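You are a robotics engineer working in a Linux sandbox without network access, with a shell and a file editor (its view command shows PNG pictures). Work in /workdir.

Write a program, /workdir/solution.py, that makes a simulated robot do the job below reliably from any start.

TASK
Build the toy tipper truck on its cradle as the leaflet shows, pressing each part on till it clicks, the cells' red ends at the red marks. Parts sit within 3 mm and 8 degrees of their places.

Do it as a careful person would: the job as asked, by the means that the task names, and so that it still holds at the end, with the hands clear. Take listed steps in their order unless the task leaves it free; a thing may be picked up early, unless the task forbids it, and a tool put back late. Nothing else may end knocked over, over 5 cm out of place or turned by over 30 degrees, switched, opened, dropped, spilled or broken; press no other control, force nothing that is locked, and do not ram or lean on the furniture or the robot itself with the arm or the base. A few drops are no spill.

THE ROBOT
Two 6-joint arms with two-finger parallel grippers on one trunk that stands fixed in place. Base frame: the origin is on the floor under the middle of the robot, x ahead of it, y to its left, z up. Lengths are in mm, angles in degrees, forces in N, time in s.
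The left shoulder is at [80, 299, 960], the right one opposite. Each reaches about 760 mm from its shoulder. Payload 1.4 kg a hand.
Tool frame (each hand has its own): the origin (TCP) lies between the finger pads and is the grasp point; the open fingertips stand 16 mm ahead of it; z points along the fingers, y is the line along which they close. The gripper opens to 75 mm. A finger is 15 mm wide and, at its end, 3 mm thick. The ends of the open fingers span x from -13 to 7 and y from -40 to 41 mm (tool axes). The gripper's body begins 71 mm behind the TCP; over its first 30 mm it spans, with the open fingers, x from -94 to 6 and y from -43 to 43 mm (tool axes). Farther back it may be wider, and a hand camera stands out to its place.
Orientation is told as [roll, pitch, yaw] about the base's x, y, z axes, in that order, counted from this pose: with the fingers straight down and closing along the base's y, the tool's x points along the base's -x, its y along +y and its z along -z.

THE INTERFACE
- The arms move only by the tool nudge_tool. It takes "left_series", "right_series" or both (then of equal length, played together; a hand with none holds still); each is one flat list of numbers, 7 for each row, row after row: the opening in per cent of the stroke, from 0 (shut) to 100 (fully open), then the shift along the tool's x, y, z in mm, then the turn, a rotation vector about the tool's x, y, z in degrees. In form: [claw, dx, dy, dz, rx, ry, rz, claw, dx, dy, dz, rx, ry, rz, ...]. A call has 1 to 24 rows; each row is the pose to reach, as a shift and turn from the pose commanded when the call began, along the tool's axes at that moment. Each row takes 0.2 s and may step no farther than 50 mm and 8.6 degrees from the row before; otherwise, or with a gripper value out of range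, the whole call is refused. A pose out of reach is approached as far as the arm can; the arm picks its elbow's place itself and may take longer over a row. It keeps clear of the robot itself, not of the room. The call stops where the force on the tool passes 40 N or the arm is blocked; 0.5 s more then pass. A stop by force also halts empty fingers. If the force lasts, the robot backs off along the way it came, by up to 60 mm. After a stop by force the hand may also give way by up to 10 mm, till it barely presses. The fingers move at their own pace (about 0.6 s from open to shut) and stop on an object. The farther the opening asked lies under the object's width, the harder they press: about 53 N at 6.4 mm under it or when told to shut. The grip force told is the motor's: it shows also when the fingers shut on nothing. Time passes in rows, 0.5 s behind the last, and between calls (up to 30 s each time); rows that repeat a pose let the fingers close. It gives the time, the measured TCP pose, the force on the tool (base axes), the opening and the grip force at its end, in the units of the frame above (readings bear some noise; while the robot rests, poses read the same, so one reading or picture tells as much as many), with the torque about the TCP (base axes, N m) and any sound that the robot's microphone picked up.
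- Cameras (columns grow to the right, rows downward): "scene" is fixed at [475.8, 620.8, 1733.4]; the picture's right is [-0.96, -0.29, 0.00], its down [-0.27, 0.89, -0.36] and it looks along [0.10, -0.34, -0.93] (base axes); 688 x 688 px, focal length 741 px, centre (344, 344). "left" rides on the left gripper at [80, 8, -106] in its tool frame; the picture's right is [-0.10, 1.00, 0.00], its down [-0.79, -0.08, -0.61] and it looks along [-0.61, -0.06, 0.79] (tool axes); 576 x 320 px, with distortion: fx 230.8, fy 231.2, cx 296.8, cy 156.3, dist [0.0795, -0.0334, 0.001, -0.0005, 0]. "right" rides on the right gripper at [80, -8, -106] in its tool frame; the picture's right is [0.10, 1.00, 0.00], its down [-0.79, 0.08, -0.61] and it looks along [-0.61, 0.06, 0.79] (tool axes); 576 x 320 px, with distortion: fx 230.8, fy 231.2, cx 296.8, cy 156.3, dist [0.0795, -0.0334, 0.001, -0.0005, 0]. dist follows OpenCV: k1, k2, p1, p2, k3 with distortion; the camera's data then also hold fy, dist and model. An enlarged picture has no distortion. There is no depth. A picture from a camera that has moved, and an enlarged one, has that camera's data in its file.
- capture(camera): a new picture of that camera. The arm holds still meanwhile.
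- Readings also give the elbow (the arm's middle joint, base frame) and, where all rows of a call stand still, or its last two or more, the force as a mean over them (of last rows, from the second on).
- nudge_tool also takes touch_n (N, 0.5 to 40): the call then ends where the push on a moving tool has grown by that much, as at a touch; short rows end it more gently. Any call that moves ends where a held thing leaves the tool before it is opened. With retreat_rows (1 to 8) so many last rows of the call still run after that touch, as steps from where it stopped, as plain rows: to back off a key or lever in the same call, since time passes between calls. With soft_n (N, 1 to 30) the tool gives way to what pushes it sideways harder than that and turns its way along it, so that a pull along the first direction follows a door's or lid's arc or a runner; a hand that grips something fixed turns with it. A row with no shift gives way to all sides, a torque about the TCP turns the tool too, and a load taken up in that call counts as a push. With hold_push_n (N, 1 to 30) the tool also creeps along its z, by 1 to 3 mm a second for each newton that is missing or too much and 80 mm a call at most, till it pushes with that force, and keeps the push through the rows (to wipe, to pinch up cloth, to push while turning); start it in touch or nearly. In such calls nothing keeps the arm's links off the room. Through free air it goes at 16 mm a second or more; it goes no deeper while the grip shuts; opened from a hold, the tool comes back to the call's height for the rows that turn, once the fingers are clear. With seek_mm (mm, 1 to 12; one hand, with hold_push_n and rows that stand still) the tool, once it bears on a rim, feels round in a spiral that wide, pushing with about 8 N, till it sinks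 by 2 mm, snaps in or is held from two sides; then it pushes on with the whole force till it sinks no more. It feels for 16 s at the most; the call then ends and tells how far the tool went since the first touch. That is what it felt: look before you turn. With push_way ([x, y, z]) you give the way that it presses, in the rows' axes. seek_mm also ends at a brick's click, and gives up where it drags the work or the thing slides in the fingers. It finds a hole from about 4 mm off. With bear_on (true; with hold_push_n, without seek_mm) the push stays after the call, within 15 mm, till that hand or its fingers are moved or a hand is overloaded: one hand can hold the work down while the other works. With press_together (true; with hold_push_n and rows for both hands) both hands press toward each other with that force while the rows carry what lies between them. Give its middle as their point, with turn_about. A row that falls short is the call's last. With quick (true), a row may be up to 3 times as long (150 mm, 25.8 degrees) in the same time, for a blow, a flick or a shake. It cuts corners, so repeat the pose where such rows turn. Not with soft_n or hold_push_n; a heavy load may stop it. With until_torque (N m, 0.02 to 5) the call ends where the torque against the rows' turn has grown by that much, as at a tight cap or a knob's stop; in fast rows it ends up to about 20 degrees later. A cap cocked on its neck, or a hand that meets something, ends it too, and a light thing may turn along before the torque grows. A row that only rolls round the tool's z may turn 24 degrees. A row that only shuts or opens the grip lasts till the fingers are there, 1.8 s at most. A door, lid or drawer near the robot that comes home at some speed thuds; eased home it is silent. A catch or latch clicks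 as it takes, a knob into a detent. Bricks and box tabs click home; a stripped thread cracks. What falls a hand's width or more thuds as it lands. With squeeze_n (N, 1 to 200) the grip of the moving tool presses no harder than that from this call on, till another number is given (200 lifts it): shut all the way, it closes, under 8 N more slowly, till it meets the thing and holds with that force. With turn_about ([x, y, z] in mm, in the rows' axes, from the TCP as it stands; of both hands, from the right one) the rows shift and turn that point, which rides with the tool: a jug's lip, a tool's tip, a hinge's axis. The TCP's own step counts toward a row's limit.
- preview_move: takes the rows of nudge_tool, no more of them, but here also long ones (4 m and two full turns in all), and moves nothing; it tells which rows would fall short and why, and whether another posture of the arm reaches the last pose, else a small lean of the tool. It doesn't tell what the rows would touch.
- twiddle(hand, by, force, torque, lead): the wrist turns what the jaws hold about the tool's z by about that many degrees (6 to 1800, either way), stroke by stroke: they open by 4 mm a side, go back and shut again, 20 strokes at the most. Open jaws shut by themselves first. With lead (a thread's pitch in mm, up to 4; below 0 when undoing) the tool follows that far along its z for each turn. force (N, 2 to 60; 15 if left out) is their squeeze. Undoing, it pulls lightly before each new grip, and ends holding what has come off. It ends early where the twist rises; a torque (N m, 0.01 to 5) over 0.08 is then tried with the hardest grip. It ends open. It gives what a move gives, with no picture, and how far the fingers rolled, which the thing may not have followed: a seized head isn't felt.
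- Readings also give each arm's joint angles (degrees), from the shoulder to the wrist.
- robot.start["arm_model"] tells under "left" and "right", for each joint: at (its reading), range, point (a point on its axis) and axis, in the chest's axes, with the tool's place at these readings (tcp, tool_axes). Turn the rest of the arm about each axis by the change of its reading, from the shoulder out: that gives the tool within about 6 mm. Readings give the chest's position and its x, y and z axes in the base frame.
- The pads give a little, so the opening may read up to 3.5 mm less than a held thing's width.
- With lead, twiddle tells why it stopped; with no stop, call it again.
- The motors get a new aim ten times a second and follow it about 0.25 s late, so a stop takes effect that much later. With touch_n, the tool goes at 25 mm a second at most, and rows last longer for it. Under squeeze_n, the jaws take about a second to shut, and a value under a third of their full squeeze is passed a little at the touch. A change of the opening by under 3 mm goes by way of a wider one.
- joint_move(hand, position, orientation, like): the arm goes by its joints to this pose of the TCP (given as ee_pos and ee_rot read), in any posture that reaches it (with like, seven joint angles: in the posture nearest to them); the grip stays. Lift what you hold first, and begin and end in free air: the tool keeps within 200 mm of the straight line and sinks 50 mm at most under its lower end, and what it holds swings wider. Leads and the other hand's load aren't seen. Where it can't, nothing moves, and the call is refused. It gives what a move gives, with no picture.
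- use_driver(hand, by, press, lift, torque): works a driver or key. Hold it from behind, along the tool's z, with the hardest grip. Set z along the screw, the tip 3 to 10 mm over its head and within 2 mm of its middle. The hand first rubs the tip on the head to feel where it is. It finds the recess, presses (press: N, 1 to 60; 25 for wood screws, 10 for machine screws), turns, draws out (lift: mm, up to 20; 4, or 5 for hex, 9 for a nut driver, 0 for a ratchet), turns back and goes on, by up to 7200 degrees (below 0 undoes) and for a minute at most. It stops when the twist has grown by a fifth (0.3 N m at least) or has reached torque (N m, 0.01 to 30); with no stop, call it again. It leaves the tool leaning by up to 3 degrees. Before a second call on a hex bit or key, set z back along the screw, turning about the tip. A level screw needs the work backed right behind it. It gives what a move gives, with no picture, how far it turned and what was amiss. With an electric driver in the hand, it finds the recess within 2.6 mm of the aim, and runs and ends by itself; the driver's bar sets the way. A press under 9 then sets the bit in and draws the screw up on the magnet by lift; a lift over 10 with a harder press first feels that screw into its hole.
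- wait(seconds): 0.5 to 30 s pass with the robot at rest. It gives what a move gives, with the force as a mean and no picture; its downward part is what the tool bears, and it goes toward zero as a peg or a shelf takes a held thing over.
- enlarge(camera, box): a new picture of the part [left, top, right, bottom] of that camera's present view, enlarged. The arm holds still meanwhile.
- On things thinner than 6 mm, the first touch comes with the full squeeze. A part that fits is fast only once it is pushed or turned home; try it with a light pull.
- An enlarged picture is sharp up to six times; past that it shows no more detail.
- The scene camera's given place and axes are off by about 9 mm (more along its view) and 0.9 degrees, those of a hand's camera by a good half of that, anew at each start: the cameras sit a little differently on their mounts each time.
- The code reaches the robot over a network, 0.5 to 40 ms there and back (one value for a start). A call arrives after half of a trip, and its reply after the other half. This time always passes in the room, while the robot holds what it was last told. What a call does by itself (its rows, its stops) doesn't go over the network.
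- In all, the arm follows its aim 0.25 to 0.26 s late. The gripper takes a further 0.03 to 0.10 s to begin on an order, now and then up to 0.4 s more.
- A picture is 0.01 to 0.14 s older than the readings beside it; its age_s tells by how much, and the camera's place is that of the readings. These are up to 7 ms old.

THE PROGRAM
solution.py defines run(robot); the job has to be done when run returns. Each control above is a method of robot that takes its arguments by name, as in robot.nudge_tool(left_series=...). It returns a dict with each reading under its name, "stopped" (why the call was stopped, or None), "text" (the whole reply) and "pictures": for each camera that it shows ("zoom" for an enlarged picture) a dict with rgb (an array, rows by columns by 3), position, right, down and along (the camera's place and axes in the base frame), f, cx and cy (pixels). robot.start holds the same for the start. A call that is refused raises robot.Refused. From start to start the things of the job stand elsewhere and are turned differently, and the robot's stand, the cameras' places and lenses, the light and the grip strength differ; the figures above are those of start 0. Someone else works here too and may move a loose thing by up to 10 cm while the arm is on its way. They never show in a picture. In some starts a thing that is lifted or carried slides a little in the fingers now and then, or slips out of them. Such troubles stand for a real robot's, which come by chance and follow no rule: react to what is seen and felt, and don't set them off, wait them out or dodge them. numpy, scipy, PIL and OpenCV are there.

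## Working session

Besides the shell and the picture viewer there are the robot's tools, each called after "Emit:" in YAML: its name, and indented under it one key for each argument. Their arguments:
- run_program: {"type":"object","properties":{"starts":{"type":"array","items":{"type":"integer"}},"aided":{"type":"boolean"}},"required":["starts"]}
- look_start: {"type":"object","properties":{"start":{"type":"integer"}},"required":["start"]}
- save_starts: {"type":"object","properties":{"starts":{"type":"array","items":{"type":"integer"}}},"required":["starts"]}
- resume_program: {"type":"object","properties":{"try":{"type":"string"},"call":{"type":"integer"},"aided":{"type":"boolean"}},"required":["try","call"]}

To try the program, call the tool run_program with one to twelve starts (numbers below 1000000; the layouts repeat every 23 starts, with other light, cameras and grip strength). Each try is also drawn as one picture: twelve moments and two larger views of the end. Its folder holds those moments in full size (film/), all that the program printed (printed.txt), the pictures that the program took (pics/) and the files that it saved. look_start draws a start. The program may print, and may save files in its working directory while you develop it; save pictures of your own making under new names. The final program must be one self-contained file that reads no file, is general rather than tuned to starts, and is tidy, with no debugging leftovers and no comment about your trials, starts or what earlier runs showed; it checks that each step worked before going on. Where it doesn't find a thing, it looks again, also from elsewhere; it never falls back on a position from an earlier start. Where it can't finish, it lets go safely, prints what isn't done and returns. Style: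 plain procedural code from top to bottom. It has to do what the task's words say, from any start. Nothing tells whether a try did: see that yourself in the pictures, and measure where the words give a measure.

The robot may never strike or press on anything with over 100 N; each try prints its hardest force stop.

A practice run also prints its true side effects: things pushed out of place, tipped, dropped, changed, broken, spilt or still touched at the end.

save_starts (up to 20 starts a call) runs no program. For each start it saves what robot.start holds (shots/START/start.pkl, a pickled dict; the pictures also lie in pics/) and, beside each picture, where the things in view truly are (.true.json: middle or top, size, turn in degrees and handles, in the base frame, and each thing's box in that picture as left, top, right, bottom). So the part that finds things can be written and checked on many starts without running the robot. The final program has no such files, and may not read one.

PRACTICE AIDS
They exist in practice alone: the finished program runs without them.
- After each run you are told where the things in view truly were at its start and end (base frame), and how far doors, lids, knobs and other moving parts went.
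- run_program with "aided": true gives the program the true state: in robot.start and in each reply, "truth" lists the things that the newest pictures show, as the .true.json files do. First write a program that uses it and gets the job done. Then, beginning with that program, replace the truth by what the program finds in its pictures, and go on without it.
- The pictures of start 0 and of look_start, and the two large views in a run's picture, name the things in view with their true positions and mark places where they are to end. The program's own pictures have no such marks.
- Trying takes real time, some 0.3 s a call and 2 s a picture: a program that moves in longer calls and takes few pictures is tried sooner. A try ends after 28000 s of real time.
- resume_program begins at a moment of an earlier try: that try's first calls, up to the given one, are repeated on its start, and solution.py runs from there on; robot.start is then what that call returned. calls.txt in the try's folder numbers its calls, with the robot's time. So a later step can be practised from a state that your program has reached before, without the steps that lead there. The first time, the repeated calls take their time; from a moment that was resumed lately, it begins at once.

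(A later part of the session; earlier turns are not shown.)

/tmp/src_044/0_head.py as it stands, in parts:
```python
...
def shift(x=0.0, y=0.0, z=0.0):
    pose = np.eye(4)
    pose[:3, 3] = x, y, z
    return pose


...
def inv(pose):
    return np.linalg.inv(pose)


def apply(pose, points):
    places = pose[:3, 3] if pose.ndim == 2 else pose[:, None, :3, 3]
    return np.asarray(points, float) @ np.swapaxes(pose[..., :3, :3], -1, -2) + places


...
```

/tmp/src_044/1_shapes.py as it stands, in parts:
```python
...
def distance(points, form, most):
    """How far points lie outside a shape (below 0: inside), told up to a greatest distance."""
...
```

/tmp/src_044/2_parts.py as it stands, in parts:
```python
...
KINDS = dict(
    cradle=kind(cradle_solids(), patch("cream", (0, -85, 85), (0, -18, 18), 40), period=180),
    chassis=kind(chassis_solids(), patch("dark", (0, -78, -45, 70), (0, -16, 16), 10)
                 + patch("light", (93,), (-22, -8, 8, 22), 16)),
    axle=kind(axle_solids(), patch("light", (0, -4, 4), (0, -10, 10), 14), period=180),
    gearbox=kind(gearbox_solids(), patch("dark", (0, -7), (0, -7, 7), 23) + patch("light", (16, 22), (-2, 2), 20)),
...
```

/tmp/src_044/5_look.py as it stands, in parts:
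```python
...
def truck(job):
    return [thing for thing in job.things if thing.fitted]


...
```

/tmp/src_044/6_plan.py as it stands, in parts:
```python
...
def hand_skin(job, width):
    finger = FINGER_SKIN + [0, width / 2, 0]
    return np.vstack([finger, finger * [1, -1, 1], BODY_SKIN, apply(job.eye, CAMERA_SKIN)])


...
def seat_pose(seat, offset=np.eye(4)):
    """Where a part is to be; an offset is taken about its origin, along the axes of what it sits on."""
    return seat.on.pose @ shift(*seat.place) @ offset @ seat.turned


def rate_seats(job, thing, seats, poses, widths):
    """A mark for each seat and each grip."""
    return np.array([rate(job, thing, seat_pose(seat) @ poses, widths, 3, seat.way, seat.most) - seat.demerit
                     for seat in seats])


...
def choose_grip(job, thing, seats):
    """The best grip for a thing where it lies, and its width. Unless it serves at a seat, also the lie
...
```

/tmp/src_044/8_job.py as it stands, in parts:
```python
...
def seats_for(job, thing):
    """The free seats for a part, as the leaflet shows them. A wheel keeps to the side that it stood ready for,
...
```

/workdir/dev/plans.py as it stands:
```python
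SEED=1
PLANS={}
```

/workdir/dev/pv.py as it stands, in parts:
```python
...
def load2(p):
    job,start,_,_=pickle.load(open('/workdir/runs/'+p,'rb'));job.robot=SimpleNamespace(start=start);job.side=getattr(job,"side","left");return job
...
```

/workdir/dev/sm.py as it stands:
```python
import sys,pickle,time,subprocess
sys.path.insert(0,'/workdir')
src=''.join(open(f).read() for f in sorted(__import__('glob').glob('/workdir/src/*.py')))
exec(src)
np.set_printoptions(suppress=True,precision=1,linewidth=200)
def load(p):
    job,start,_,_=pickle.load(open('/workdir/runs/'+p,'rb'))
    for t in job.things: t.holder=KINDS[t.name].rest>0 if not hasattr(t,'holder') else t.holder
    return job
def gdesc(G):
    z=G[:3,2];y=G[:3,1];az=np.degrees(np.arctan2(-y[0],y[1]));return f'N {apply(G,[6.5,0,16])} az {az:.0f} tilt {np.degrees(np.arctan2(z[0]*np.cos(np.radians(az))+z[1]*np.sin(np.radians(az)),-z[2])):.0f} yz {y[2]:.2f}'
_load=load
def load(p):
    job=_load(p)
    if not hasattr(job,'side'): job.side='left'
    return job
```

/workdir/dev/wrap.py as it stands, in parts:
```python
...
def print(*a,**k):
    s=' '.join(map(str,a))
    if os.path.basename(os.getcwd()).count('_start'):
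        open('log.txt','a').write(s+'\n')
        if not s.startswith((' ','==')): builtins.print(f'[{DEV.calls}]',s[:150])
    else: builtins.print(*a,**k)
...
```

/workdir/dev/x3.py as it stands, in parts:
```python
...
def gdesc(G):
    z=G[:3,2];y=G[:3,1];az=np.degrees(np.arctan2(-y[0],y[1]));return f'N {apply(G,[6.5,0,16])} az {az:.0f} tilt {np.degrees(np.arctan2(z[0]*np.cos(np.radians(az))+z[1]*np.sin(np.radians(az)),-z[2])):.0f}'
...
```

View /workdir/v/a.png

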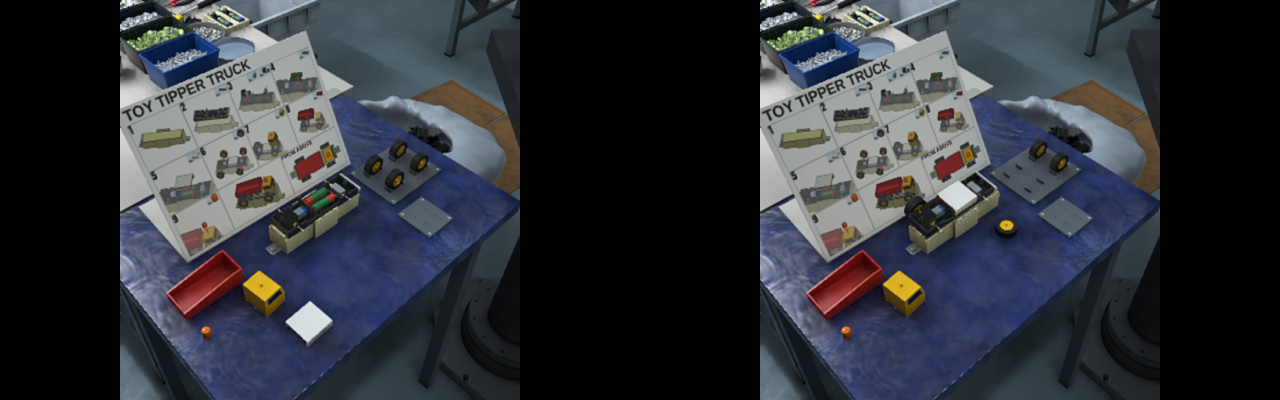

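```bash
cd /workdir; sed -n 1,140p src/2_parts.py; cat dev/f1.py dev/r.py
```

```text
# ---------------------------------------------------------------- the things of the job


def cradle_solids():
    end_lip = prism(1, -20, 20, [(90.6, 40), (90.6, 43.6), (92.5, 45.8), (97.4, 45.8), (97.4, 40)])
    side_lip = prism(0, -30.1, 30.1, [(28.1, 39.2), (28.1, 44.2), (29.6, 46.9), (33.2, 46.9), (33.2, 39.2)])
    block = box(-97.4, 97.4, -26, 26, -2, 40, 1)
    block[:, 2] = block[:, 2].clip(0)
    return ([block] + mirrored(end_lip, box(97.4, 119, -11.9, 11.9, 0, 2.8), by=(-1, 1, 1))
            + mirrored(side_lip, box(-30.1, 30.1, 25, 33.2, 0, 39.2)))


def bay_solids():
    """One half of the battery bay: an end wall with its red mark and contacts, a plus sign and ribs."""
    ribs = [prism(0, 15, 21.1, [(10.6 + s * 4.3, 3), (10.6 + s * 4.3, 9.8), (10.6 + s * 9.4, 15), (10.6 + s * 9.4, 3)])
            for s in (1, -1)]
    return [box(26, 29, -19.7, 19.7, 3, 20.8), box(25.9, 29.1, -17.6, -3.6, 20.8, 21.4),
            box(6, 13, -11.3, -9.9, 8.9, 9.1), box(8.8, 10.2, -14.1, -7.1, 8.9, 9.1)
            ] + mirrored(box(25.7, 26, 6.5, 14.7, 11.8, 20.1), *ribs)


def chassis_solids():
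    def wall(x0, x1, notch0, notch1):
        return prism(1, 24, 27, [(x0, 3), (x0, 18 - 4 * notch0), (x0 + 2.5 * notch0, 18),
                                 (x1 - 2.5 * notch1, 18), (x1, 18 - 4 * notch1), (x1, 3)])

    def post(x, y, top):
        return [round_bar(2, (x, y), (3, 3.65), (top, 3.65)),
                round_bar(2, (x, y), (top, 2.2), (top + 4.8, 2.2), (top + 6, 1))]

    def guide(x0, x1, y):
        return prism(0, x0, x1, [(y, 3), (y, 8), (y + 2, 11), (y + 2.5, 11), (y + 2.5, 3)])

    solids = [box(-90, 90, -26.8, 26.8, 0, 3), box(90, 96.1, -29, 29, 7, 16, 1)]
    solids += mirrored(box(87, 90, -24, 24, 3, 18), by=(-1, 1, 1))
    solids += mirrored(wall(-90, -64, 0, 1), wall(-60, -44, 1, 0), wall(42, 58, 0, 1), wall(62, 90, 1, 0),
                       box(-44, 42, 24, 27, 3, 11.8), box(-64, -60, 24, 27, 3, 8.2), box(58, 62, 24, 27, 3, 8.2),
                       guide(52, 57, 15.5), guide(63, 68, 15.5), guide(-74.3, -67, 13.7), guide(-57.2, -52, 13.7),
                       box(-11, 31.8, 6.9, 14.3, 3, 8.9), *post(-23, 19, 28))
    solids += post(-82, 0, 28) + post(46, 0, 18) + post(80, 0, 18)
    return solids + [solid + [10.5, 0, 0] for solid in mirrored(*bay_solids(), by=(-1, -1, 1))]


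def rod_solids():
    """Its tips tell best how far off it is, so they count several times."""
    rod, tip = (round_bar(1, (0, 7), (y, 1.45), (38.7, 1.45)) for y in (-38.7, 38.6))
    return [rod] + 3 * mirrored(tip)


def axle_solids():
    """A block with rounded edges on a rod."""
    arc = np.radians(np.arange(11.25, 360, 22.5))
    circle = np.c_[np.cos(arc), np.sin(arc)]
    return [prism(1, -14.9, 14.9, np.sign(circle) * [6.9, 5.9] + 1.1 * circle + [0, 7])] + rod_solids()


def gearbox_solids():
    """The housing, a foot, the motor with its cap, boss, shaft and two contacts, and the rod."""
    arc = np.radians(np.r_[-49.5:50:16.5, 130.5:230:16.5])
    outline = 10 * np.c_[np.cos(arc), np.sin(arc)] + [0, 11.3]
    motor = [prism(0, x0, x1, outline) for x0, x1 in ((10, 28.2), (28.2, 34.1))]
    ends = [round_bar(0, (0, 11.1), (x0, r), (x1, r)) for x0, x1, r in ((34.1, 35.7, 4.5), (35.7, 35.8, 1.9))]
    return ([box(-13, 10, -13, 13, 0, 23.2, 1.2), box(10, 23.4, -11.5, 11.5, 0, 3.3), *motor, *ends]
            + mirrored(box(34.1, 34.2, 5.1, 8.6, 6.9, 15.3)) + rod_solids())


def cell_solids():
    return [round_bar(0, (0, 0), (x0, r), (x1, r))
            for x0, x1, r in ((-25, 12, 6.96), (12, 23.4, 6.96), (23.4, 25, 2.45))]


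def cover_solids():
    tongue = prism(0, -25, 25, [(21.2, 17.4), (21.2, 0), (21.7, 0), (23.5, 3), (23.5, 17.4)])
    return [box(-29, 29, -27, 27, 17.4, 19.7)] + mirrored(box(-29, 29, 23.5, 27, 4.8, 17.4), tongue)


def wheel_solids():
    """The hole is in the face toward +y; the other face shows a rim and a hub."""
    return [round_bar(1, (0, 0), (-y0, r), (y1, r))
            for y0, y1, r in ((7.87, 7.87, 21.8), (7.97, 7.97, 12.92), (8.1, 0, 11), (8.2, 0, 4.3), (0, 8.1, 2.7))]


def cab_solids():
    body = prism(1, -26, 26, [(-24, 6.1), (-24, 49.9), (15.2, 49.9), (23, 25.8), (23, 6.1)])
    window = prism(1, 26, 26.2, [(-17, 29.1), (-17, 44.9), (12, 44.9), (17, 29.1)])
    windscreen = prism(1, -22, 22, [(22, 28.8), (16.5, 45.8), (16.7, 45.8), (22.2, 28.8)])
    peg = round_bar(2, (-5, 0), (49.9, 2.4), (54.8, 2.4), (55.8, 1.4))
    return [body, peg, windscreen, box(23, 23.3, -11, 11, 9.8, 21.8)] + mirrored(window, box(-24, 23, 23.5, 26, 0, 6.1))


def bed_solids():
    side = prism(1, 25.9, 29, [(-60.8, 6.6), (-60.8, 26), (43, 41.8), (60.8, 41.8), (60.8, 6.6)])
    sockets = [round_bar(2, place, (0, 4.3), (6.8, 4.3)) for place in ((-52, 0), (7, -19), (7, 19))]
    return [box(-58.1, 58.1, -25.9, 25.9, 6.8, 9.4), box(58.1, 61, -28.8, 28.8, 6.6, 41.8),
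            box(-61, -58.1, -28.8, 28.8, 6.6, 26)] + mirrored(side, box(52, 55, 14, 22, 0, 6.8)) + sockets


def beacon_solids():
    """The thin disc stands for the hole underneath."""
    return [round_bar(2, (0, 0), (0.1, 8), (11.8, 8), (15.8, 6.5)), round_bar(2, (0, 0), (0, 2.7), (1, 2.7))]


def finger_solids(width):
    tip = [(6.5, -0.1, 16), (6.5, 2.9, 16), (-6.5, -0.1, 14.5), (-6.5, 2.4, 14.5)]
    knee = [(6.9, 0.8, -11.3), (6.9, 7.45, -11.3), (-29.1, 0.8, -11.3), (-29.1, 3.8, -11.3)]
    root = [(7, 3.15, -49.2), (7, 23.25, -49.2), (-62.3, 3.15, -49.2), (-62.3, 6.2, -49.2)]
    return mirrored(*(np.array(ring) + [0, width / 2, 0] for ring in (tip + knee, knee + root)))


def carriage_solids(width):
    return mirrored(box(-65, 7.5, width / 2 + 2, width / 2 + 27, -70, -49))


def kind(solids, spots, rest=0.0, period=360):
    """spots: coloured points, the first one over the origin. rest: the origin's height as the thing
    lies ready. period: the turn about z after which it looks the same."""
    form = shape(solids)
    low, high = form.corners.min(0), form.corners.max(0)
    return SimpleNamespace(form=form, skin=skin(solids, 5), spots=spots, rest=rest, period=period,
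                           low=low, high=high, middle=(low + high) / 2)


def patch(colour, xs, ys, *zs):
    return [(colour, (x, y, z)) for x in xs for y in ys for z in zs]


KINDS = dict(
    cradle=kind(cradle_solids(), patch("cream", (0, -85, 85), (0, -18, 18), 40), period=180),
    chassis=kind(chassis_solids(), patch("dark", (0, -78, -45, 70), (0, -16, 16), 10)
                 + patch("light", (93,), (-22, -8, 8, 22), 16)),
    axle=kind(axle_solids(), patch("light", (0, -4, 4), (0, -10, 10), 14), period=180),
    gearbox=kind(gearbox_solids(), patch("dark", (0, -7), (0, -7, 7), 23) + patch("light", (16, 22), (-2, 2), 20)),
    cell=kind(cell_solids(), patch("green", (0, -10, -18), (0,), 4) + patch("red", (17, 20), (0,), 4), rest=12.5),
    cover=kind(cover_solids(), patch("white", (0, -23, 23), (0, -21, 21), 20), period=180),
    wheel=kind(wheel_solids(), patch("black", (0,), (0, -3, 3), 21) + patch("black", (-14, 14), (-3, 3), 16)
               + patch("yellow", (-6, 6), (-8, 8), -3, 3), rest=27.5),
    cab=kind(cab_solids(), patch("yellow", (0, -18, 10), (0, -20, 20), 50) + patch("dark", (20,), (-12, 0, 12), 38)
             + patch("yellow", (-24,), (-12, 0, 12), 38)),
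    bed=kind(bed_solids(), patch("red", (0, -50, 50), (0, -20, 20), 22)),
    beacon=kind(beacon_solids(), patch("orange", (0, -4, 4), (0, -4, 4), 12), period=1),
import traceback
START=int(os.path.basename(os.getcwd()).split('_start')[-1]) if '_start' in os.getcwd() else -1
PLAN=PLANS.get(START,{})
DEV.mode=None;DEV.rng=np.random.default_rng(START%1000+7*SEED)
def force_drop(job,where):
    t=job.held
    if t and DEV.mode==where:
        DEV.mode=None;print(f'FORCED DROP {t.name} {where} at',middle_of(new_thing(t.name,tool_pose(job)@job.in_hand)))
        job.robot.nudge_tool(left_series=[min(100,(job.width+9)/.75),0,0,0,0,0,0]*2) if job.width>20 else job.robot.nudge_tool(left_series=[(job.width+9)/.75,0,0,0,0,0,0]*2)
        jaws(job,0)
_offer=offer
def offer(job,seat,aside):
    DEV.offering=True
    try: r=_offer(job,seat,aside)
    finally: DEV.offering=False
    force_drop(job,'seat');return r
DEV.offering=False
_approach=approach
def approach(job,goal,offset):
    force_drop(job,'lift')
    if job.held and DEV.offering and DEV.mode=='way':
        mid=(reach(job,shift(z=25)@goal)[0]+raised(job,job.joints,50))/2;travel(job,mid);force_drop(job,'way')
    _approach(job,goal,offset)
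    if job.held and DEV.offering:
        force_drop(job,'above')
        if DEV.mode=='near':
            travel(job,reach(job,shift(*DEV.rng.uniform((-18,-28,4),(18,6,15)))@tool_pose(job),job.joints)[0]);force_drop(job,'near')
def build_truck(job):
    for name in PLAN.get('parts',PARTS):
        name,_,DEV.mode=name.partition(':')
        if DEV.calls>PLAN.get('cap',1400): break
        DEV.cap=DEV.calls+PLAN.get('each',380)
        loose = [thing for thing in job.things if thing.name == name and not thing.fitted and not getattr(thing,'skip',0)]
        t=min(loose, key=lambda thing: np.inf if thing.lost else thing.pose[:2, 3] @ [1, 0.7])
        try: mount(job,t)
        except Exception as e:
            DEV.cap=1e9;print('FAILED',name,repr(e));t.skip=1
            if not isinstance(e,(Trouble,TimeoutError)): print(' '+traceback.format_exc())
            if not PLAN and isinstance(e,(Trouble,TimeoutError)): raise Trouble('stop')
            job.held=None;job.clicked=False
            with suppress(Trouble): recover(job,[])
            w=[w for w in whats_true(job,t.name) if all(length(middle_of(o)-w[0])>9 for o in others(job,t) if o.name==t.name)]
            if w: t.pose,t.lost=shift(*w[0][0])@turn(z=w[0][1])@turn(x=w[0][2]-90*(name=='wheel'))@shift(*-KINDS[name].middle),False
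            if name=='chassis': break
        DEV.cap=1e9
_cg=choose_grip
def choose_grip(job,t,seats):
    try: return _cg(job,t,seats)
    except Trouble:
        checkpoint(job,f'stuck{DEV.calls}');t.stuck=getattr(t,'stuck',0)+1
        if t.stuck>3: raise TimeoutError('stuck')
        raise
_ph=press_home
def press_home(job,s,g,l):
    if DEV.mode=='soft': s=SimpleNamespace(**{**vars(s),'most':3})
    _ph(job,s,g,l)
def run(robot): _run(Proxy(robot))
```

```bash
cd /workdir; cat dev/x3.py; wc dev/plans.py; cat build.py; for r in runs/044_start*; do echo $r; grep -A12 "CK wheel1" $r/log.txt | grep choose_grip | head -1 | cut -c1-150;  awk '/CK wheel1/,/CK wheel2/' $r/log.txt | grep "press\[\|heard" | head -9; done
```

```text
def traced(name,after):
    f=globals()[name]
    def g(job,*a,**k):
        n=DEV.calls;t=time.time();r=f(job,*a,**k);s=after(job,r,DEV.calls-n,*a)
        if s: print(f' {name}[{DEV.calls}]',s,f'{time.time()-t:.0f}s' if time.time()-t>8 else '')
        return r
    globals()[name]=g
def gdesc(G):
    z=G[:3,2];y=G[:3,1];az=np.degrees(np.arctan2(-y[0],y[1]));return f'N {apply(G,[6.5,0,16])} az {az:.0f} tilt {np.degrees(np.arctan2(z[0]*np.cos(np.radians(az))+z[1]*np.sin(np.radians(az)),-z[2])):.0f}'
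traced('choose_grip',lambda job,r,n,t,s:f'{t.name} at {middle_of(t)} h {heading(t.pose):.0f} up {t.pose[2,:3]}: '+(gdesc(r[0]) if lie_of(t)==UPRIGHT else 'W '+gdesc(t.pose@r[0]))+f' lie {r[2]}')
traced('grasp',lambda job,r,n,t,G,w,s:f'{r} width {job.width} '+(f'in hand {to_six(job.in_hand@G)} q {job.joints}' if r else ''))
traced('lift',lambda job,r,n:n>1 and 'drawn out')
traced('draw_near',lambda job,r,n:'done')
traced('set_down',lambda job,r,n,s,l:f'{l} tool {gdesc(tool_pose(job))}')
traced('offer',lambda job,r,n,s,a:f'{n} calls aside {a} miss {gap(r[0],tool_pose(job))} q {job.joints}')
traced('press',lambda job,r,n,g,l,f:DEV.verbose and f'F {np.array(f)} off {-gap(g,tool_pose(job))}')
traced("press_home",lambda job,r,n,s,g,l:f'clicked {job.clicked}')
traced('how_far_out',lambda job,r,n,s:f'{r:.1f}')
traced('poke',lambda job,r,n,s,t:f'clicked {job.clicked}')
traced('squeeze_on',lambda job,r,n,s,t:f'{n} calls clicked {job.clicked} {gdesc(tool_pose(job))} q {job.joints}')
traced('review',lambda job,r,n,t:f'lost {t.lost} off {min((gap(t.pose,seat_pose(s)) for s in seats_for(job,t)),key=length)}')
traced('go_in',lambda job,r,n,s,g,l:f'off {-gap(g,tool_pose(job))[:3]}')
def true_rel(job,name):
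    DEV.calls+=1;T=[(true_pose(t),t['tilt']) for t in job.robot.r.capture(camera='scene').get('truth',[]) if t['name'].split()[-1] in KINDS]
    c=[(p,k) for (n,p),k in T if n=='chassis']
    if c: print('  TRUE chassis',to_six(c[0][0])[[0,1,2,5]],c[0][1],[(n,str(to_six(inv(c[0][0])@p)[[0,1,2,5]]),k) for (n,p),k in T if n==name and p[2,3]>35])
_mount=mount
def mount(job,t):
    try: _mount(job,t)
    finally:
        if job.robot.start.get('truth'): true_rel(job,t.name)
        checkpoint(job,t.name+str(sum(o.fitted and o.name==t.name for o in job.things)))
def part(job,n,k=0): return [t for t in job.things if t.name==n][k]
_bw=best_way_round
def best_way_round(view,name,pose,spread):
    r=_bw(view,name,pose,spread);print(f' spot {name} {r[0]:.2f} {r[1][:2,3]} h {heading(r[1]):.0f}');return r
_run=run
_ready=get_ready
def get_ready(job): _ready(job);checkpoint(job,'ready')
def resume(robot,path):
    job=restore(robot,path);take_readings(job,robot.start)
    try: build_truck(job)
    except Trouble as e: print(e)
    leave(job)

def whats_true(job,name):
    if not job.robot.start.get('truth'): return []
    DEV.calls+=1;T=[t for t in job.robot.r.capture(camera='scene').get('truth',[])+(DEV.truth or []) if t['name'].endswith(name)]
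    return sorted({(tuple(apply(inv(WB0),t['centre']).round().tolist()),round(wrap(t['yaw']+135)),t['tilt']) for t in T})
_seek=seek
def seek(job,t,seats):
    t0=time.time();_seek(job,t,seats)
    print(f'  SEEK[{DEV.calls}] {t.name} lost {t.lost} at {middle_of(t)} up {t.pose[2,:3]} h {heading(t.pose):.0f} {time.time()-t0:.0f}s TRUE',[w for w in whats_true(job,t.name) if all(length(middle_of(o)-w[0])>9 for o in others(job,t) if o.name==t.name)])
    checkpoint(job,f'seek{DEV.calls}')
_ch=changes
def changes(job,view):
    R=_ch(job,view);im=view.rgb.copy()
    for p in R:
        cv2.drawContours(im,cv2.findContours(p.astype(np.uint8),cv2.RETR_LIST,cv2.CHAIN_APPROX_NONE)[0],-1,(255,0,255),1)
    cv2.imwrite(f'ch{DEV.calls:04d}.jpg',im[...,::-1]);print(' changes',[int(p.sum()) for p in R]);return R
_sf=spot_fallen
def spot_fallen(job,view,thing,ground,poses):
    t=time.time();DEV.quiet=True;R=_sf(job,view,thing,ground,poses);DEV.quiet=False
    if R:
        print(f' spot_fallen[{DEV.calls}]',[f'{s:.2f} {apply(p,KINDS[thing.name].middle).round()} {p[2,:3]}' for s,p in R[:2]])
        overlay(view,[(KINDS[thing.name].form,R[0][1])],f'sf{DEV.calls:04d} {R[0][0]:.2f}')
    return R
_lo=look_over
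def look_over(job,thing):
    DEV.over=_lo(job,thing);print(' look_over',gdesc(tool_pose(job)));return DEV.over
_ms=make_sure
def make_sure(job,close,thing,ground,guesses):
    t=time.time();_ff=fit_fallen
    def ff(job,view,name,pose,ground,spread):
        DEV.quiet=True;r=_ff(job,view,name,pose,ground,spread)
        if spread[2]==4: print(f'  o0 second {r[0]:.2f} {apply(r[1],KINDS[name].middle).round()} {r[1][2,:3]} h {heading(r[1]):.0f}')
        return r
    globals()['fit_fallen']=ff
    try: s,p=_ms(job,close,thing,ground,guesses)
    finally: globals()['fit_fallen']=_ff;DEV.quiet=False
    r=job.robot;job.robot=None;b=job.before;job.before=None
    pickle.dump((job,close,DEV.over,thing,guesses,DEV.truth),open(f'ms{DEV.calls:04d}.pk','wb'));job.robot=r;job.before=b
    print(f' make_sure[{DEV.calls}] {s:.2f} {apply(p,KINDS[thing.name].middle).round()} up {p[2,:3]} {time.time()-t:.0f}s')
    overlay(DEV.over,[(KINDS[thing.name].form,p)],f'ms{DEV.calls:04d} {s:.2f}')
    return s,p
 2  2 16 dev/plans.py
import sys,glob
src=''.join(open(f).read() for f in sorted(glob.glob('/workdir/src/*.py')))
if len(sys.argv)>1:
    src+='\n\n'+open('/workdir/dev/wrap.py').read()+'\n'
    for a in sys.argv[1:]: src+=(open(a).read() if a.endswith('.py') else a)+'\n'
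open('/workdir/solution.py','w').write(src.rstrip()+'\n')
compile(src,'s','exec')
runs/044_start16
runs/044_start18
 choose_grip[356] wheel at [188.7  19.   27.5] h 1 up [0. 0. 1.]: N [-0. -4. -5.] az 90 tilt 32 lie None 
 press[397] F [ 0.  -3.  -0.3] off [-1.4 -5.3 -1.6 -0.5 -0.3  0.2] 
 press[398] F [ 0.  -6.  -0.6] off [-2.2 -3.3 -1.3 -0.5  0.   0.2] 
  [399] heard: snap
 press[399] F [  0. -10.  -1.] off [-2.  -6.  -2.6 -0.7  0.1 -0. ] 
runs/044_start20
 choose_grip[376] wheel at [189.2  19.2  27.5] h 1 up [0. 0. 1.]: N [-0. -4. -5.] az 90 tilt 32 lie None 
 press[407] F [ 0.  -3.  -0.3] off [-1.  -4.5 -0.6 -0.3  0.2  0.2] 
 press[408] F [ 0.  -6.  -0.6] off [-1.8 -2.7 -0.9 -0.4  0.6  0.2] 
 press[409] F [  0. -10.  -1.] off [-1.6 -3.6 -2.7 -0.6  1.  -0.1] 
  [427] heard: snap
runs/044_start21
 choose_grip[354] wheel at [188.8  18.7  27.5] h -0 up [0. 0. 1.]: N [-0. -4. -5.] az 90 tilt 32 lie None 
 press[395] F [ 0.  -3.  -0.3] off [-1.5 -5.5 -0.6 -0.3  0.   0. ] 
 press[396] F [ 0.  -6.  -0.6] off [-1.9 -2.8 -0.8 -0.1  0.7 -0.2] 
  [397] heard: snap
 press[397] F [  0. -10.  -1.] off [-2.1 -5.7 -2.7 -0.6  0.7 -0.1] 
runs/044_start57
 choose_grip[433] wheel at [187.8  19.6  27.5] h 2 up [0. 0. 1.]: N [-0. -4. -5.] az 90 tilt 32 lie None 
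 press[471] F [ 0.  -3.  -0.3] off [-1.2 -3.  -1.2 -0.4 -0.1  0.2] 
  [472] heard: snap
 press[472] F [ 0.  -6.  -0.6] off [-2.1 -7.4 -1.5 -0.9 -0.2  1.1] 
runs/044_start59
 choose_grip[393] wheel at [188.4  19.1  27.5] h 0 up [0. 0. 1.]: N [-0. -4. -5.] az 90 tilt 32 lie None 
 press[437] F [ 0.  -3.  -0.3] off [-1.5 -6.4 -1.9 -1.  -0.5  0.4] 
  [438] heard: snap
 press[438] F [ 0.  -6.  -0.6] off [-1.8 -3.3 -0.4 -0.3 -0.3  0.7] 
runs/044_start61
 choose_grip[373] wheel at [189.4  19.1  27.5] h 1 up [0. 0. 1.]: N [-0. -4. -5.] az 90 tilt 36 lie None 
 press[403] F [ 0.  -3.  -0.3] off [-0.9 -5.2 -0.8 -0.9 -0.5  0.3] 
  [404] heard: snap
 press[404] F [ 0.  -6.  -0.6] off [-0.7 -2.  -0.4 -0.5  0.7 -0.1] 
  [405] heard: pop
  [421] heard: snap
runs/044_start69
 choose_grip[351] wheel at [188.8  19.9  27.5] h -178 up [0. 0. 1.]: N [ 0.  -5.5 -5. ] az -90 tilt 48 lie None 
 press[384] F [ 0.  -3.  -0.3] off [-1.  -6.5 -1.  -0.8 -0.2  0.4] 
 press[385] F [ 0.  -6.  -0.6] off [-1.4 -2.5 -0.7 -0.4  0.2  0.2] 
  [386] heard: snap
 press[386] F [  0. -10.  -1.] off [-1.6 -5.3 -2.1 -0.8  0.4 -0.3] 
runs/044_start70
 choose_grip[336] wheel at [189.2  19.2  27.5] h 0 up [0. 0. 1.]: N [-0. -4. -5.] az 90 tilt 32 lie None 
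 press[375] F [ 0.  -3.  -0.3] off [-1.5 -7.1 -0.6 -1.1 -0.5  0.5] 
  [376] heard: snap
 press[376] F [ 0.  -6.  -0.6] off [-2.3 -5.  -1.  -0.8 -0.3  0.8] 
runs/044_start72
 choose_grip[354] wheel at [188.9  19.2  27.5] h 0 up [0. 0. 1.]: N [-0. -4. -5.] az 90 tilt 32 lie None 
 press[402] F [ 0.  -3.  -0.3] off [-1.6 -4.9 -1.2 -0.6 -0.3  0.5] 
  [403] heard: snap
 press[403] F [ 0.  -6.  -0.6] off [-1.7 -4.1  0.2 -0.5 -0.3  1. ] 
runs/044_start73
runs/044_start74
 choose_grip[356] wheel at [188.3  19.1  27.5] h 0 up [0. 0. 1.]: N [-0. -4. -5.] az 90 tilt 32 lie None 
 press[397] F [ 0.  -3.  -0.3] off [-1.7 -4.1 -1.2 -0.4 -0.2  0.2] 
  [398] heard: snap
 press[398] F [ 0.  -6.  -0.6] off [-2.2 -5.6 -0.8 -0.7 -0.5  0.7] 
```

```bash
cd /workdir; cat dev/wrap.py | head -90; cat > /tmp/p2.py <<'E'
exec(open('/workdir/dev/pv.py').read())
job=load2('044_start69/ck_wheel1.pkl')
w=[t for t in job.things if t.name=='wheel' and not t.fitted and abs(t.pose[0,3]-188)<5][0]
s=seats_for(job,w)[0]; print(s.place)
grip,width,lie=choose_grip(job,w,seats_for(job,w));print(gdesc(grip))
seats=seats_for(job,w)
m=rate_seats(job,w,seats,grip[None],np.array([width]))[:,0];print(m);s=seats[m.argmax()]
tool=seat_pose(s)@grip
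print(tool)
ch=truck(job)[1]
for off in ((0,0,0),(-1.6,0,0),(0,-3,0),(0,0,-2),(-1.6,-5.3,-2.1)):
  for op in (42.6,48.6,52.6):
    t=shift(*off)@tool
    pts=apply(t,hand_skin(job,op))
    out=[]
    for th in truck(job):
        d=distance(apply(inv(th.pose),pts),KINDS[th.name].form,20)
        if d.min()<4: out.append((th.name,round(float(d.min()),1),pts[d.argmin()].round(0)))
    print(off,op,out)
E
python3 /tmp/p2.py; for r in runs/044_start*; do echo $r;  awk '/CK wheel1/,/CK wheel2/' $r/log.txt | grep "choose_grip\|offer" | cut -c1-150; done
```

```text
import pickle,time,os,copy
np.set_printoptions(suppress=True,precision=1,linewidth=220)
WB0=shift(601,175.8,748)@turn(z=-135)
DEV=SimpleNamespace(calls=0,pics=0,job=None,overlays=True,verbose=True,last=None,t0=time.time(),truth=None,log=[],quiet=False,cap=1e9)
import builtins
def print(*a,**k):
    s=' '.join(map(str,a))
    if os.path.basename(os.getcwd()).count('_start'):
        open('log.txt','a').write(s+'\n')
        if not s.startswith((' ','==')): builtins.print(f'[{DEV.calls}]',s[:150])
    else: builtins.print(*a,**k)
class Proxy:
    def __init__(s,r): s.r=r;s.start=r.start;s.Refused=r.Refused
    def __getattr__(s,n):
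        def f(**k):
            DEV.calls+=1
            if DEV.calls>DEV.cap: DEV.cap=1e9;raise TimeoutError('cap')
            o=getattr(s.r,n)(**k)
            if 'truth' in o: DEV.truth=o['truth']
            t=[l for l in o['text'].split('\n') if not l.startswith(('left_','right_','clock','chest','left joints','right joints','truth','stops so far'))]
            if n not in('enlarge','capture') and (t or o['stopped']): print(f'  [{DEV.calls}]',(' | '.join(t) or o['stopped'])[:400])
            return o
        return f
def overlay(view,items,name,gamma=.7):
    im=(255*(view.rgb/255.)**gamma).astype(np.uint8)
    for form,pose in items:
        p,a=visible_edges(form,pose,view)
        if len(p)<5: continue
        px,an=image_edges(view,apply(pose,p),a@pose[:3,:3].T);n,m,ap=match_edges(view,px,an)
        for q,ok in zip(px,(abs(m)<1)&(ap<2.5)):
            x,y=int(q[0]),int(q[1]);im[y:y+2,x:x+2]=(0,255,0) if ok else (255,0,255)
    cv2.putText(im,name,(4,14),0,.5,(255,255,0),1);cv2.imwrite(name.split()[0]+'.jpg',im[...,::-1])
_fit=fit
def fit(sights,pose,spread,pivot=None):
    import sys
    t=time.time();r=_fit(sights,pose,spread,pivot);who=sys._getframe(1).f_code.co_name
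    if who not in('detect_upright','<listcomp>','best_way_round') and not DEV.quiet:
        DEV.pics+=1;d=gap(r.pose@inv(pose)@(pose if pivot is None else pivot),pose if pivot is None else pivot)
        if DEV.verbose: print(f'  o{DEV.pics:03d} {who} share {r.share:.2f} n {r.count} d {d} {time.time()-t:.1f}s')
        if DEV.overlays: overlay(sights[-1][1],[(sights[-1][0],r.pose)],f'o{DEV.pics:03d} {who} {r.share:.2f}')
    return r
def true_pose(t):
    n=t['name'].split()[-1];K=KINDS[n]
    p=shift(*apply(inv(WB0),t['centre']))@turn(z=t['yaw']+135)@shift(*-(K.low+K.high)/2)
    return n,p
def show_truth(job,*names):
    DEV.calls+=1;T=job.robot.r.capture(camera='scene').get('truth',[])
    for t in T:
        if t['name'].split()[-1] not in KINDS: continue
        n,p=true_pose(t)
        if n in names: print('  TRUE',n,p[:3,3],wrap(t['yaw']+135),'tilt',t['tilt'])
def snap(job,name,pt=None,w=115):
    c=job.robot.start['pictures']['scene'];d=apply(WB0,tool_pose(job)[:3,3] if pt is None else pt)-c['position']
    x,y=c['cx']+c['f']*(d@c['right'])/(d@c['along']),c['cy']+c['f']*(d@c['down'])/(d@c['along'])
    cv2.imwrite(name+'.jpg',job.robot.enlarge(camera='scene',box=[int(x-w/2),int(y-w/2),int(x+w/2),int(y+w/2)])['pictures']['zoom']['rgb'][...,::-1])
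def checkpoint(job,name):
    r=job.robot;job.robot=None;pickle.dump((job,r.start,DEV.calls,DEV.pics),open(f'ck_{name}.pkl','wb'));job.robot=r
    print(f'== CK {name} call {DEV.calls} clock {job.reply["clock"]} real {time.time()-DEV.t0:.0f}')
def restore(robot,path):
    job,start,DEV.calls,DEV.pics=pickle.load(open('/workdir/runs/'+path,'rb'));job.robot=Proxy(robot);job.robot.start=start
    return job
def aided_things(T):
    out=[SimpleNamespace(name='cradle',pose=np.eye(4),fitted=True)]
    for t in T:
        if t['name'].split()[-1] not in KINDS: continue
        n,p=true_pose(t);p[2,3]=KINDS[n].rest;out.append(SimpleNamespace(name=n,pose=p,fitted=False))
    return out
(-62, 37, 10)
N [ 0.  -5.5 -5. ] az -90 tilt 48 yz 0.00
[ 1.1  1.5  0.9 -1.5 -4. ]
[[ -0.   -1.   -0.  -61.4]
 [ -0.7   0.    0.7  34.9]
 [ -0.7   0.   -0.7  60.5]
 [  0.    0.    0.    1. ]]
(0, 0, 0) 42.6 [('chassis', 1.8, array([-83.,  29.,  58.]))]
(0, 0, 0) 48.6 [('chassis', 0.9, array([-26.,  19.,  73.]))]
(0, 0, 0) 52.6 [('cradle', 3.8, array([-31.,  35.,  50.])), ('chassis', -1.0, array([-24.,  19.,  72.]))]
(-1.6, 0, 0) 42.6 [('chassis', 1.8, array([-85.,  29.,  58.]))]
(-1.6, 0, 0) 48.6 [('chassis', 1.8, array([-88.,  29.,  58.]))]
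(-1.6, 0, 0) 52.6 [('chassis', 0.5, array([-25.,  19.,  72.]))]
(0, -3, 0) 42.6 [('chassis', -0.3, array([-83.,  26.,  58.]))]
(0, -3, 0) 48.6 [('chassis', -0.2, array([-86.,  26.,  58.]))]
(0, -3, 0) 52.6 [('cradle', 2.7, array([-32.,  35.,  47.])), ('chassis', -0.1, array([-88.,  26.,  58.]))]
(0, 0, -2) 42.6 [('chassis', -0.0, array([-86.,  26.,  58.]))]
(0, 0, -2) 48.6 [('cradle', 3.9, array([-33.,  35.,  48.])), ('chassis', 0.1, array([-89.,  26.,  58.]))]
(0, 0, -2) 52.6 [('cradle', 2.6, array([-31.,  35.,  48.])), ('chassis', -1.1, array([-24.,  19.,  70.]))]
(-1.6, -5.3, -2.1) 42.6 [('chassis', -0.7, array([-85.,  26.,  53.]))]
(-1.6, -5.3, -2.1) 48.6 [('chassis', -0.7, array([-88.,  26.,  53.]))]
(-1.6, -5.3, -2.1) 52.6 [('cradle', 2.7, array([-33.,  30.,  48.])), ('chassis', -0.5, array([-32.,  26.,  51.]))]
runs/044_start16
runs/044_start18
 choose_grip[356] wheel at [188.7  19.   27.5] h 1 up [0. 0. 1.]: N [-0. -4. -5.] az 90 tilt 32 lie None 
 choose_grip[361] wheel at [185.8  18.5  27.5] h -180 up [ 0. -0.  1.]: N [ 0.  -5.5 -5. ] az -90 tilt 44 lie None 
 offer[394] 18 calls aside [0. 0. 0.] miss [-1.1  0.6 -0.3  0.1 -0.2  0.2] q [  6.1  65.   50.8  24.2  65.9 -28.7] 62s
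runs/044_start20
 choose_grip[376] wheel at [189.2  19.2  27.5] h 1 up [0. 0. 1.]: N [-0. -4. -5.] az 90 tilt 32 lie None 
 choose_grip[381] wheel at [187.8  17.3  27.5] h 180 up [ 0. -0.  1.]: N [ 0.  -5.5 -5. ] az -90 tilt 48 lie None 
 offer[405] 13 calls aside [0. 0. 0.] miss [ 0.3 -0.1  0.5  2.   0.2 -0.2] q [  5.2  66.5  51.   21.9  63.5 -25.9] 46s
runs/044_start21
 choose_grip[354] wheel at [188.8  18.7  27.5] h -0 up [0. 0. 1.]: N [-0. -4. -5.] az 90 tilt 32 lie None 
 choose_grip[359] wheel at [185.5  19.2  27.5] h -180 up [-0. -0.  1.]: N [ 0.  -5.5 -5. ] az -90 tilt 46 lie None 
 offer[393] 24 calls aside [0. 0. 0.] miss [0.9 1.4 1.3 0.3 0.  0.3] q [  5.5  64.8  53.2  21.   63.6 -30.2] 83s
runs/044_start57
 choose_grip[433] wheel at [187.8  19.6  27.5] h 2 up [0. 0. 1.]: N [-0. -4. -5.] az 90 tilt 32 lie None 
 choose_grip[438] wheel at [187.   18.9  27.5] h 180 up [ 0. -0.  1.]: N [ 0.  -5.5 -5. ] az -90 tilt 44 lie None 
 offer[469] 18 calls aside [0. 0. 0.] miss [-0.8  0.5 -0.1  0.2  0.1 -0.1] q [  6.   66.9  46.2  27.2  65.2 -26.1] 52s
runs/044_start59
 choose_grip[393] wheel at [188.4  19.1  27.5] h 0 up [0. 0. 1.]: N [-0. -4. -5.] az 90 tilt 32 lie None 
 choose_grip[398] wheel at [187.8  17.8  27.5] h 180 up [ 0. -0.  1.]: N [ 0.  -5.5 -5. ] az -90 tilt 46 lie None 
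 offer[433] 20 calls aside [0. 0. 0.] miss [ 0.2 -1.4 -0.2 -0.   0.1  0. ] q [  5.7  65.8  50.   23.6  63.8 -30.4] 60s
runs/044_start61
 choose_grip[373] wheel at [189.4  19.1  27.5] h 1 up [0. 0. 1.]: N [-0. -4. -5.] az 90 tilt 36 lie None 
 choose_grip[378] wheel at [188.2  18.7  27.5] h -180 up [-0. -0.  1.]: N [ 0.  -5.5 -5. ] az -90 tilt 48 lie None 
 offer[401] 12 calls aside [0. 0. 0.] miss [-0.1 -0.3  0.5 -0.   0.   0.2] q [  5.   67.5  49.4  22.8  62.2 -31.1] 39s
runs/044_start69
 choose_grip[351] wheel at [188.8  19.9  27.5] h -178 up [0. 0. 1.]: N [ 0.  -5.5 -5. ] az -90 tilt 48 lie None 
 offer[380] 16 calls aside [0. 0. 0.] miss [-0.2  0.8  0.8  0.3  0.3 -0.3] q [  5.4  65.9  51.9  21.4  63.6 -28.2] 54s
runs/044_start70
 choose_grip[336] wheel at [189.2  19.2  27.5] h 0 up [0. 0. 1.]: N [-0. -4. -5.] az 90 tilt 32 lie None 
 choose_grip[341] wheel at [187.4  19.3  27.5] h -180 up [-0. -0.  1.]: N [ 0.  -5.5 -5. ] az -90 tilt 44 lie None 
 offer[370] 18 calls aside [0. 0. 0.] miss [ 0.2  1.1  0.7 -0.1  0.1 -0.1] q [  6.1  68.5  43.6  29.   64.5 -29.2] 59s
runs/044_start72
 choose_grip[354] wheel at [188.9  19.2  27.5] h 0 up [0. 0. 1.]: N [-0. -4. -5.] az 90 tilt 32 lie None 
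 choose_grip[359] wheel at [188.1  19.5  27.5] h -180 up [ 0. -0.  1.]: N [ 0.  -5.5 -5. ] az -90 tilt 46 lie None 
 offer[400] 26 calls aside [0. 0. 0.] miss [-0.4  1.6  1.5  0.3  0.  -0.1] q [  5.9  64.   55.2  18.5  64.3 -31.4] 83s
runs/044_start73
runs/044_start74
 choose_grip[356] wheel at [188.3  19.1  27.5] h 0 up [0. 0. 1.]: N [-0. -4. -5.] az 90 tilt 32 lie None 
 choose_grip[361] wheel at [187.6  19.3  27.5] h -180 up [-0. -0.  1.]: N [ 0.  -5.5 -5. ] az -90 tilt 46 lie None 
 offer[392] 17 calls aside [0. 0. 0.] miss [-0.2  0.6  0.9  0.3  0.   0.3] q [  6.   68.   45.7  27.2  64.4 -33.4] 57s
```

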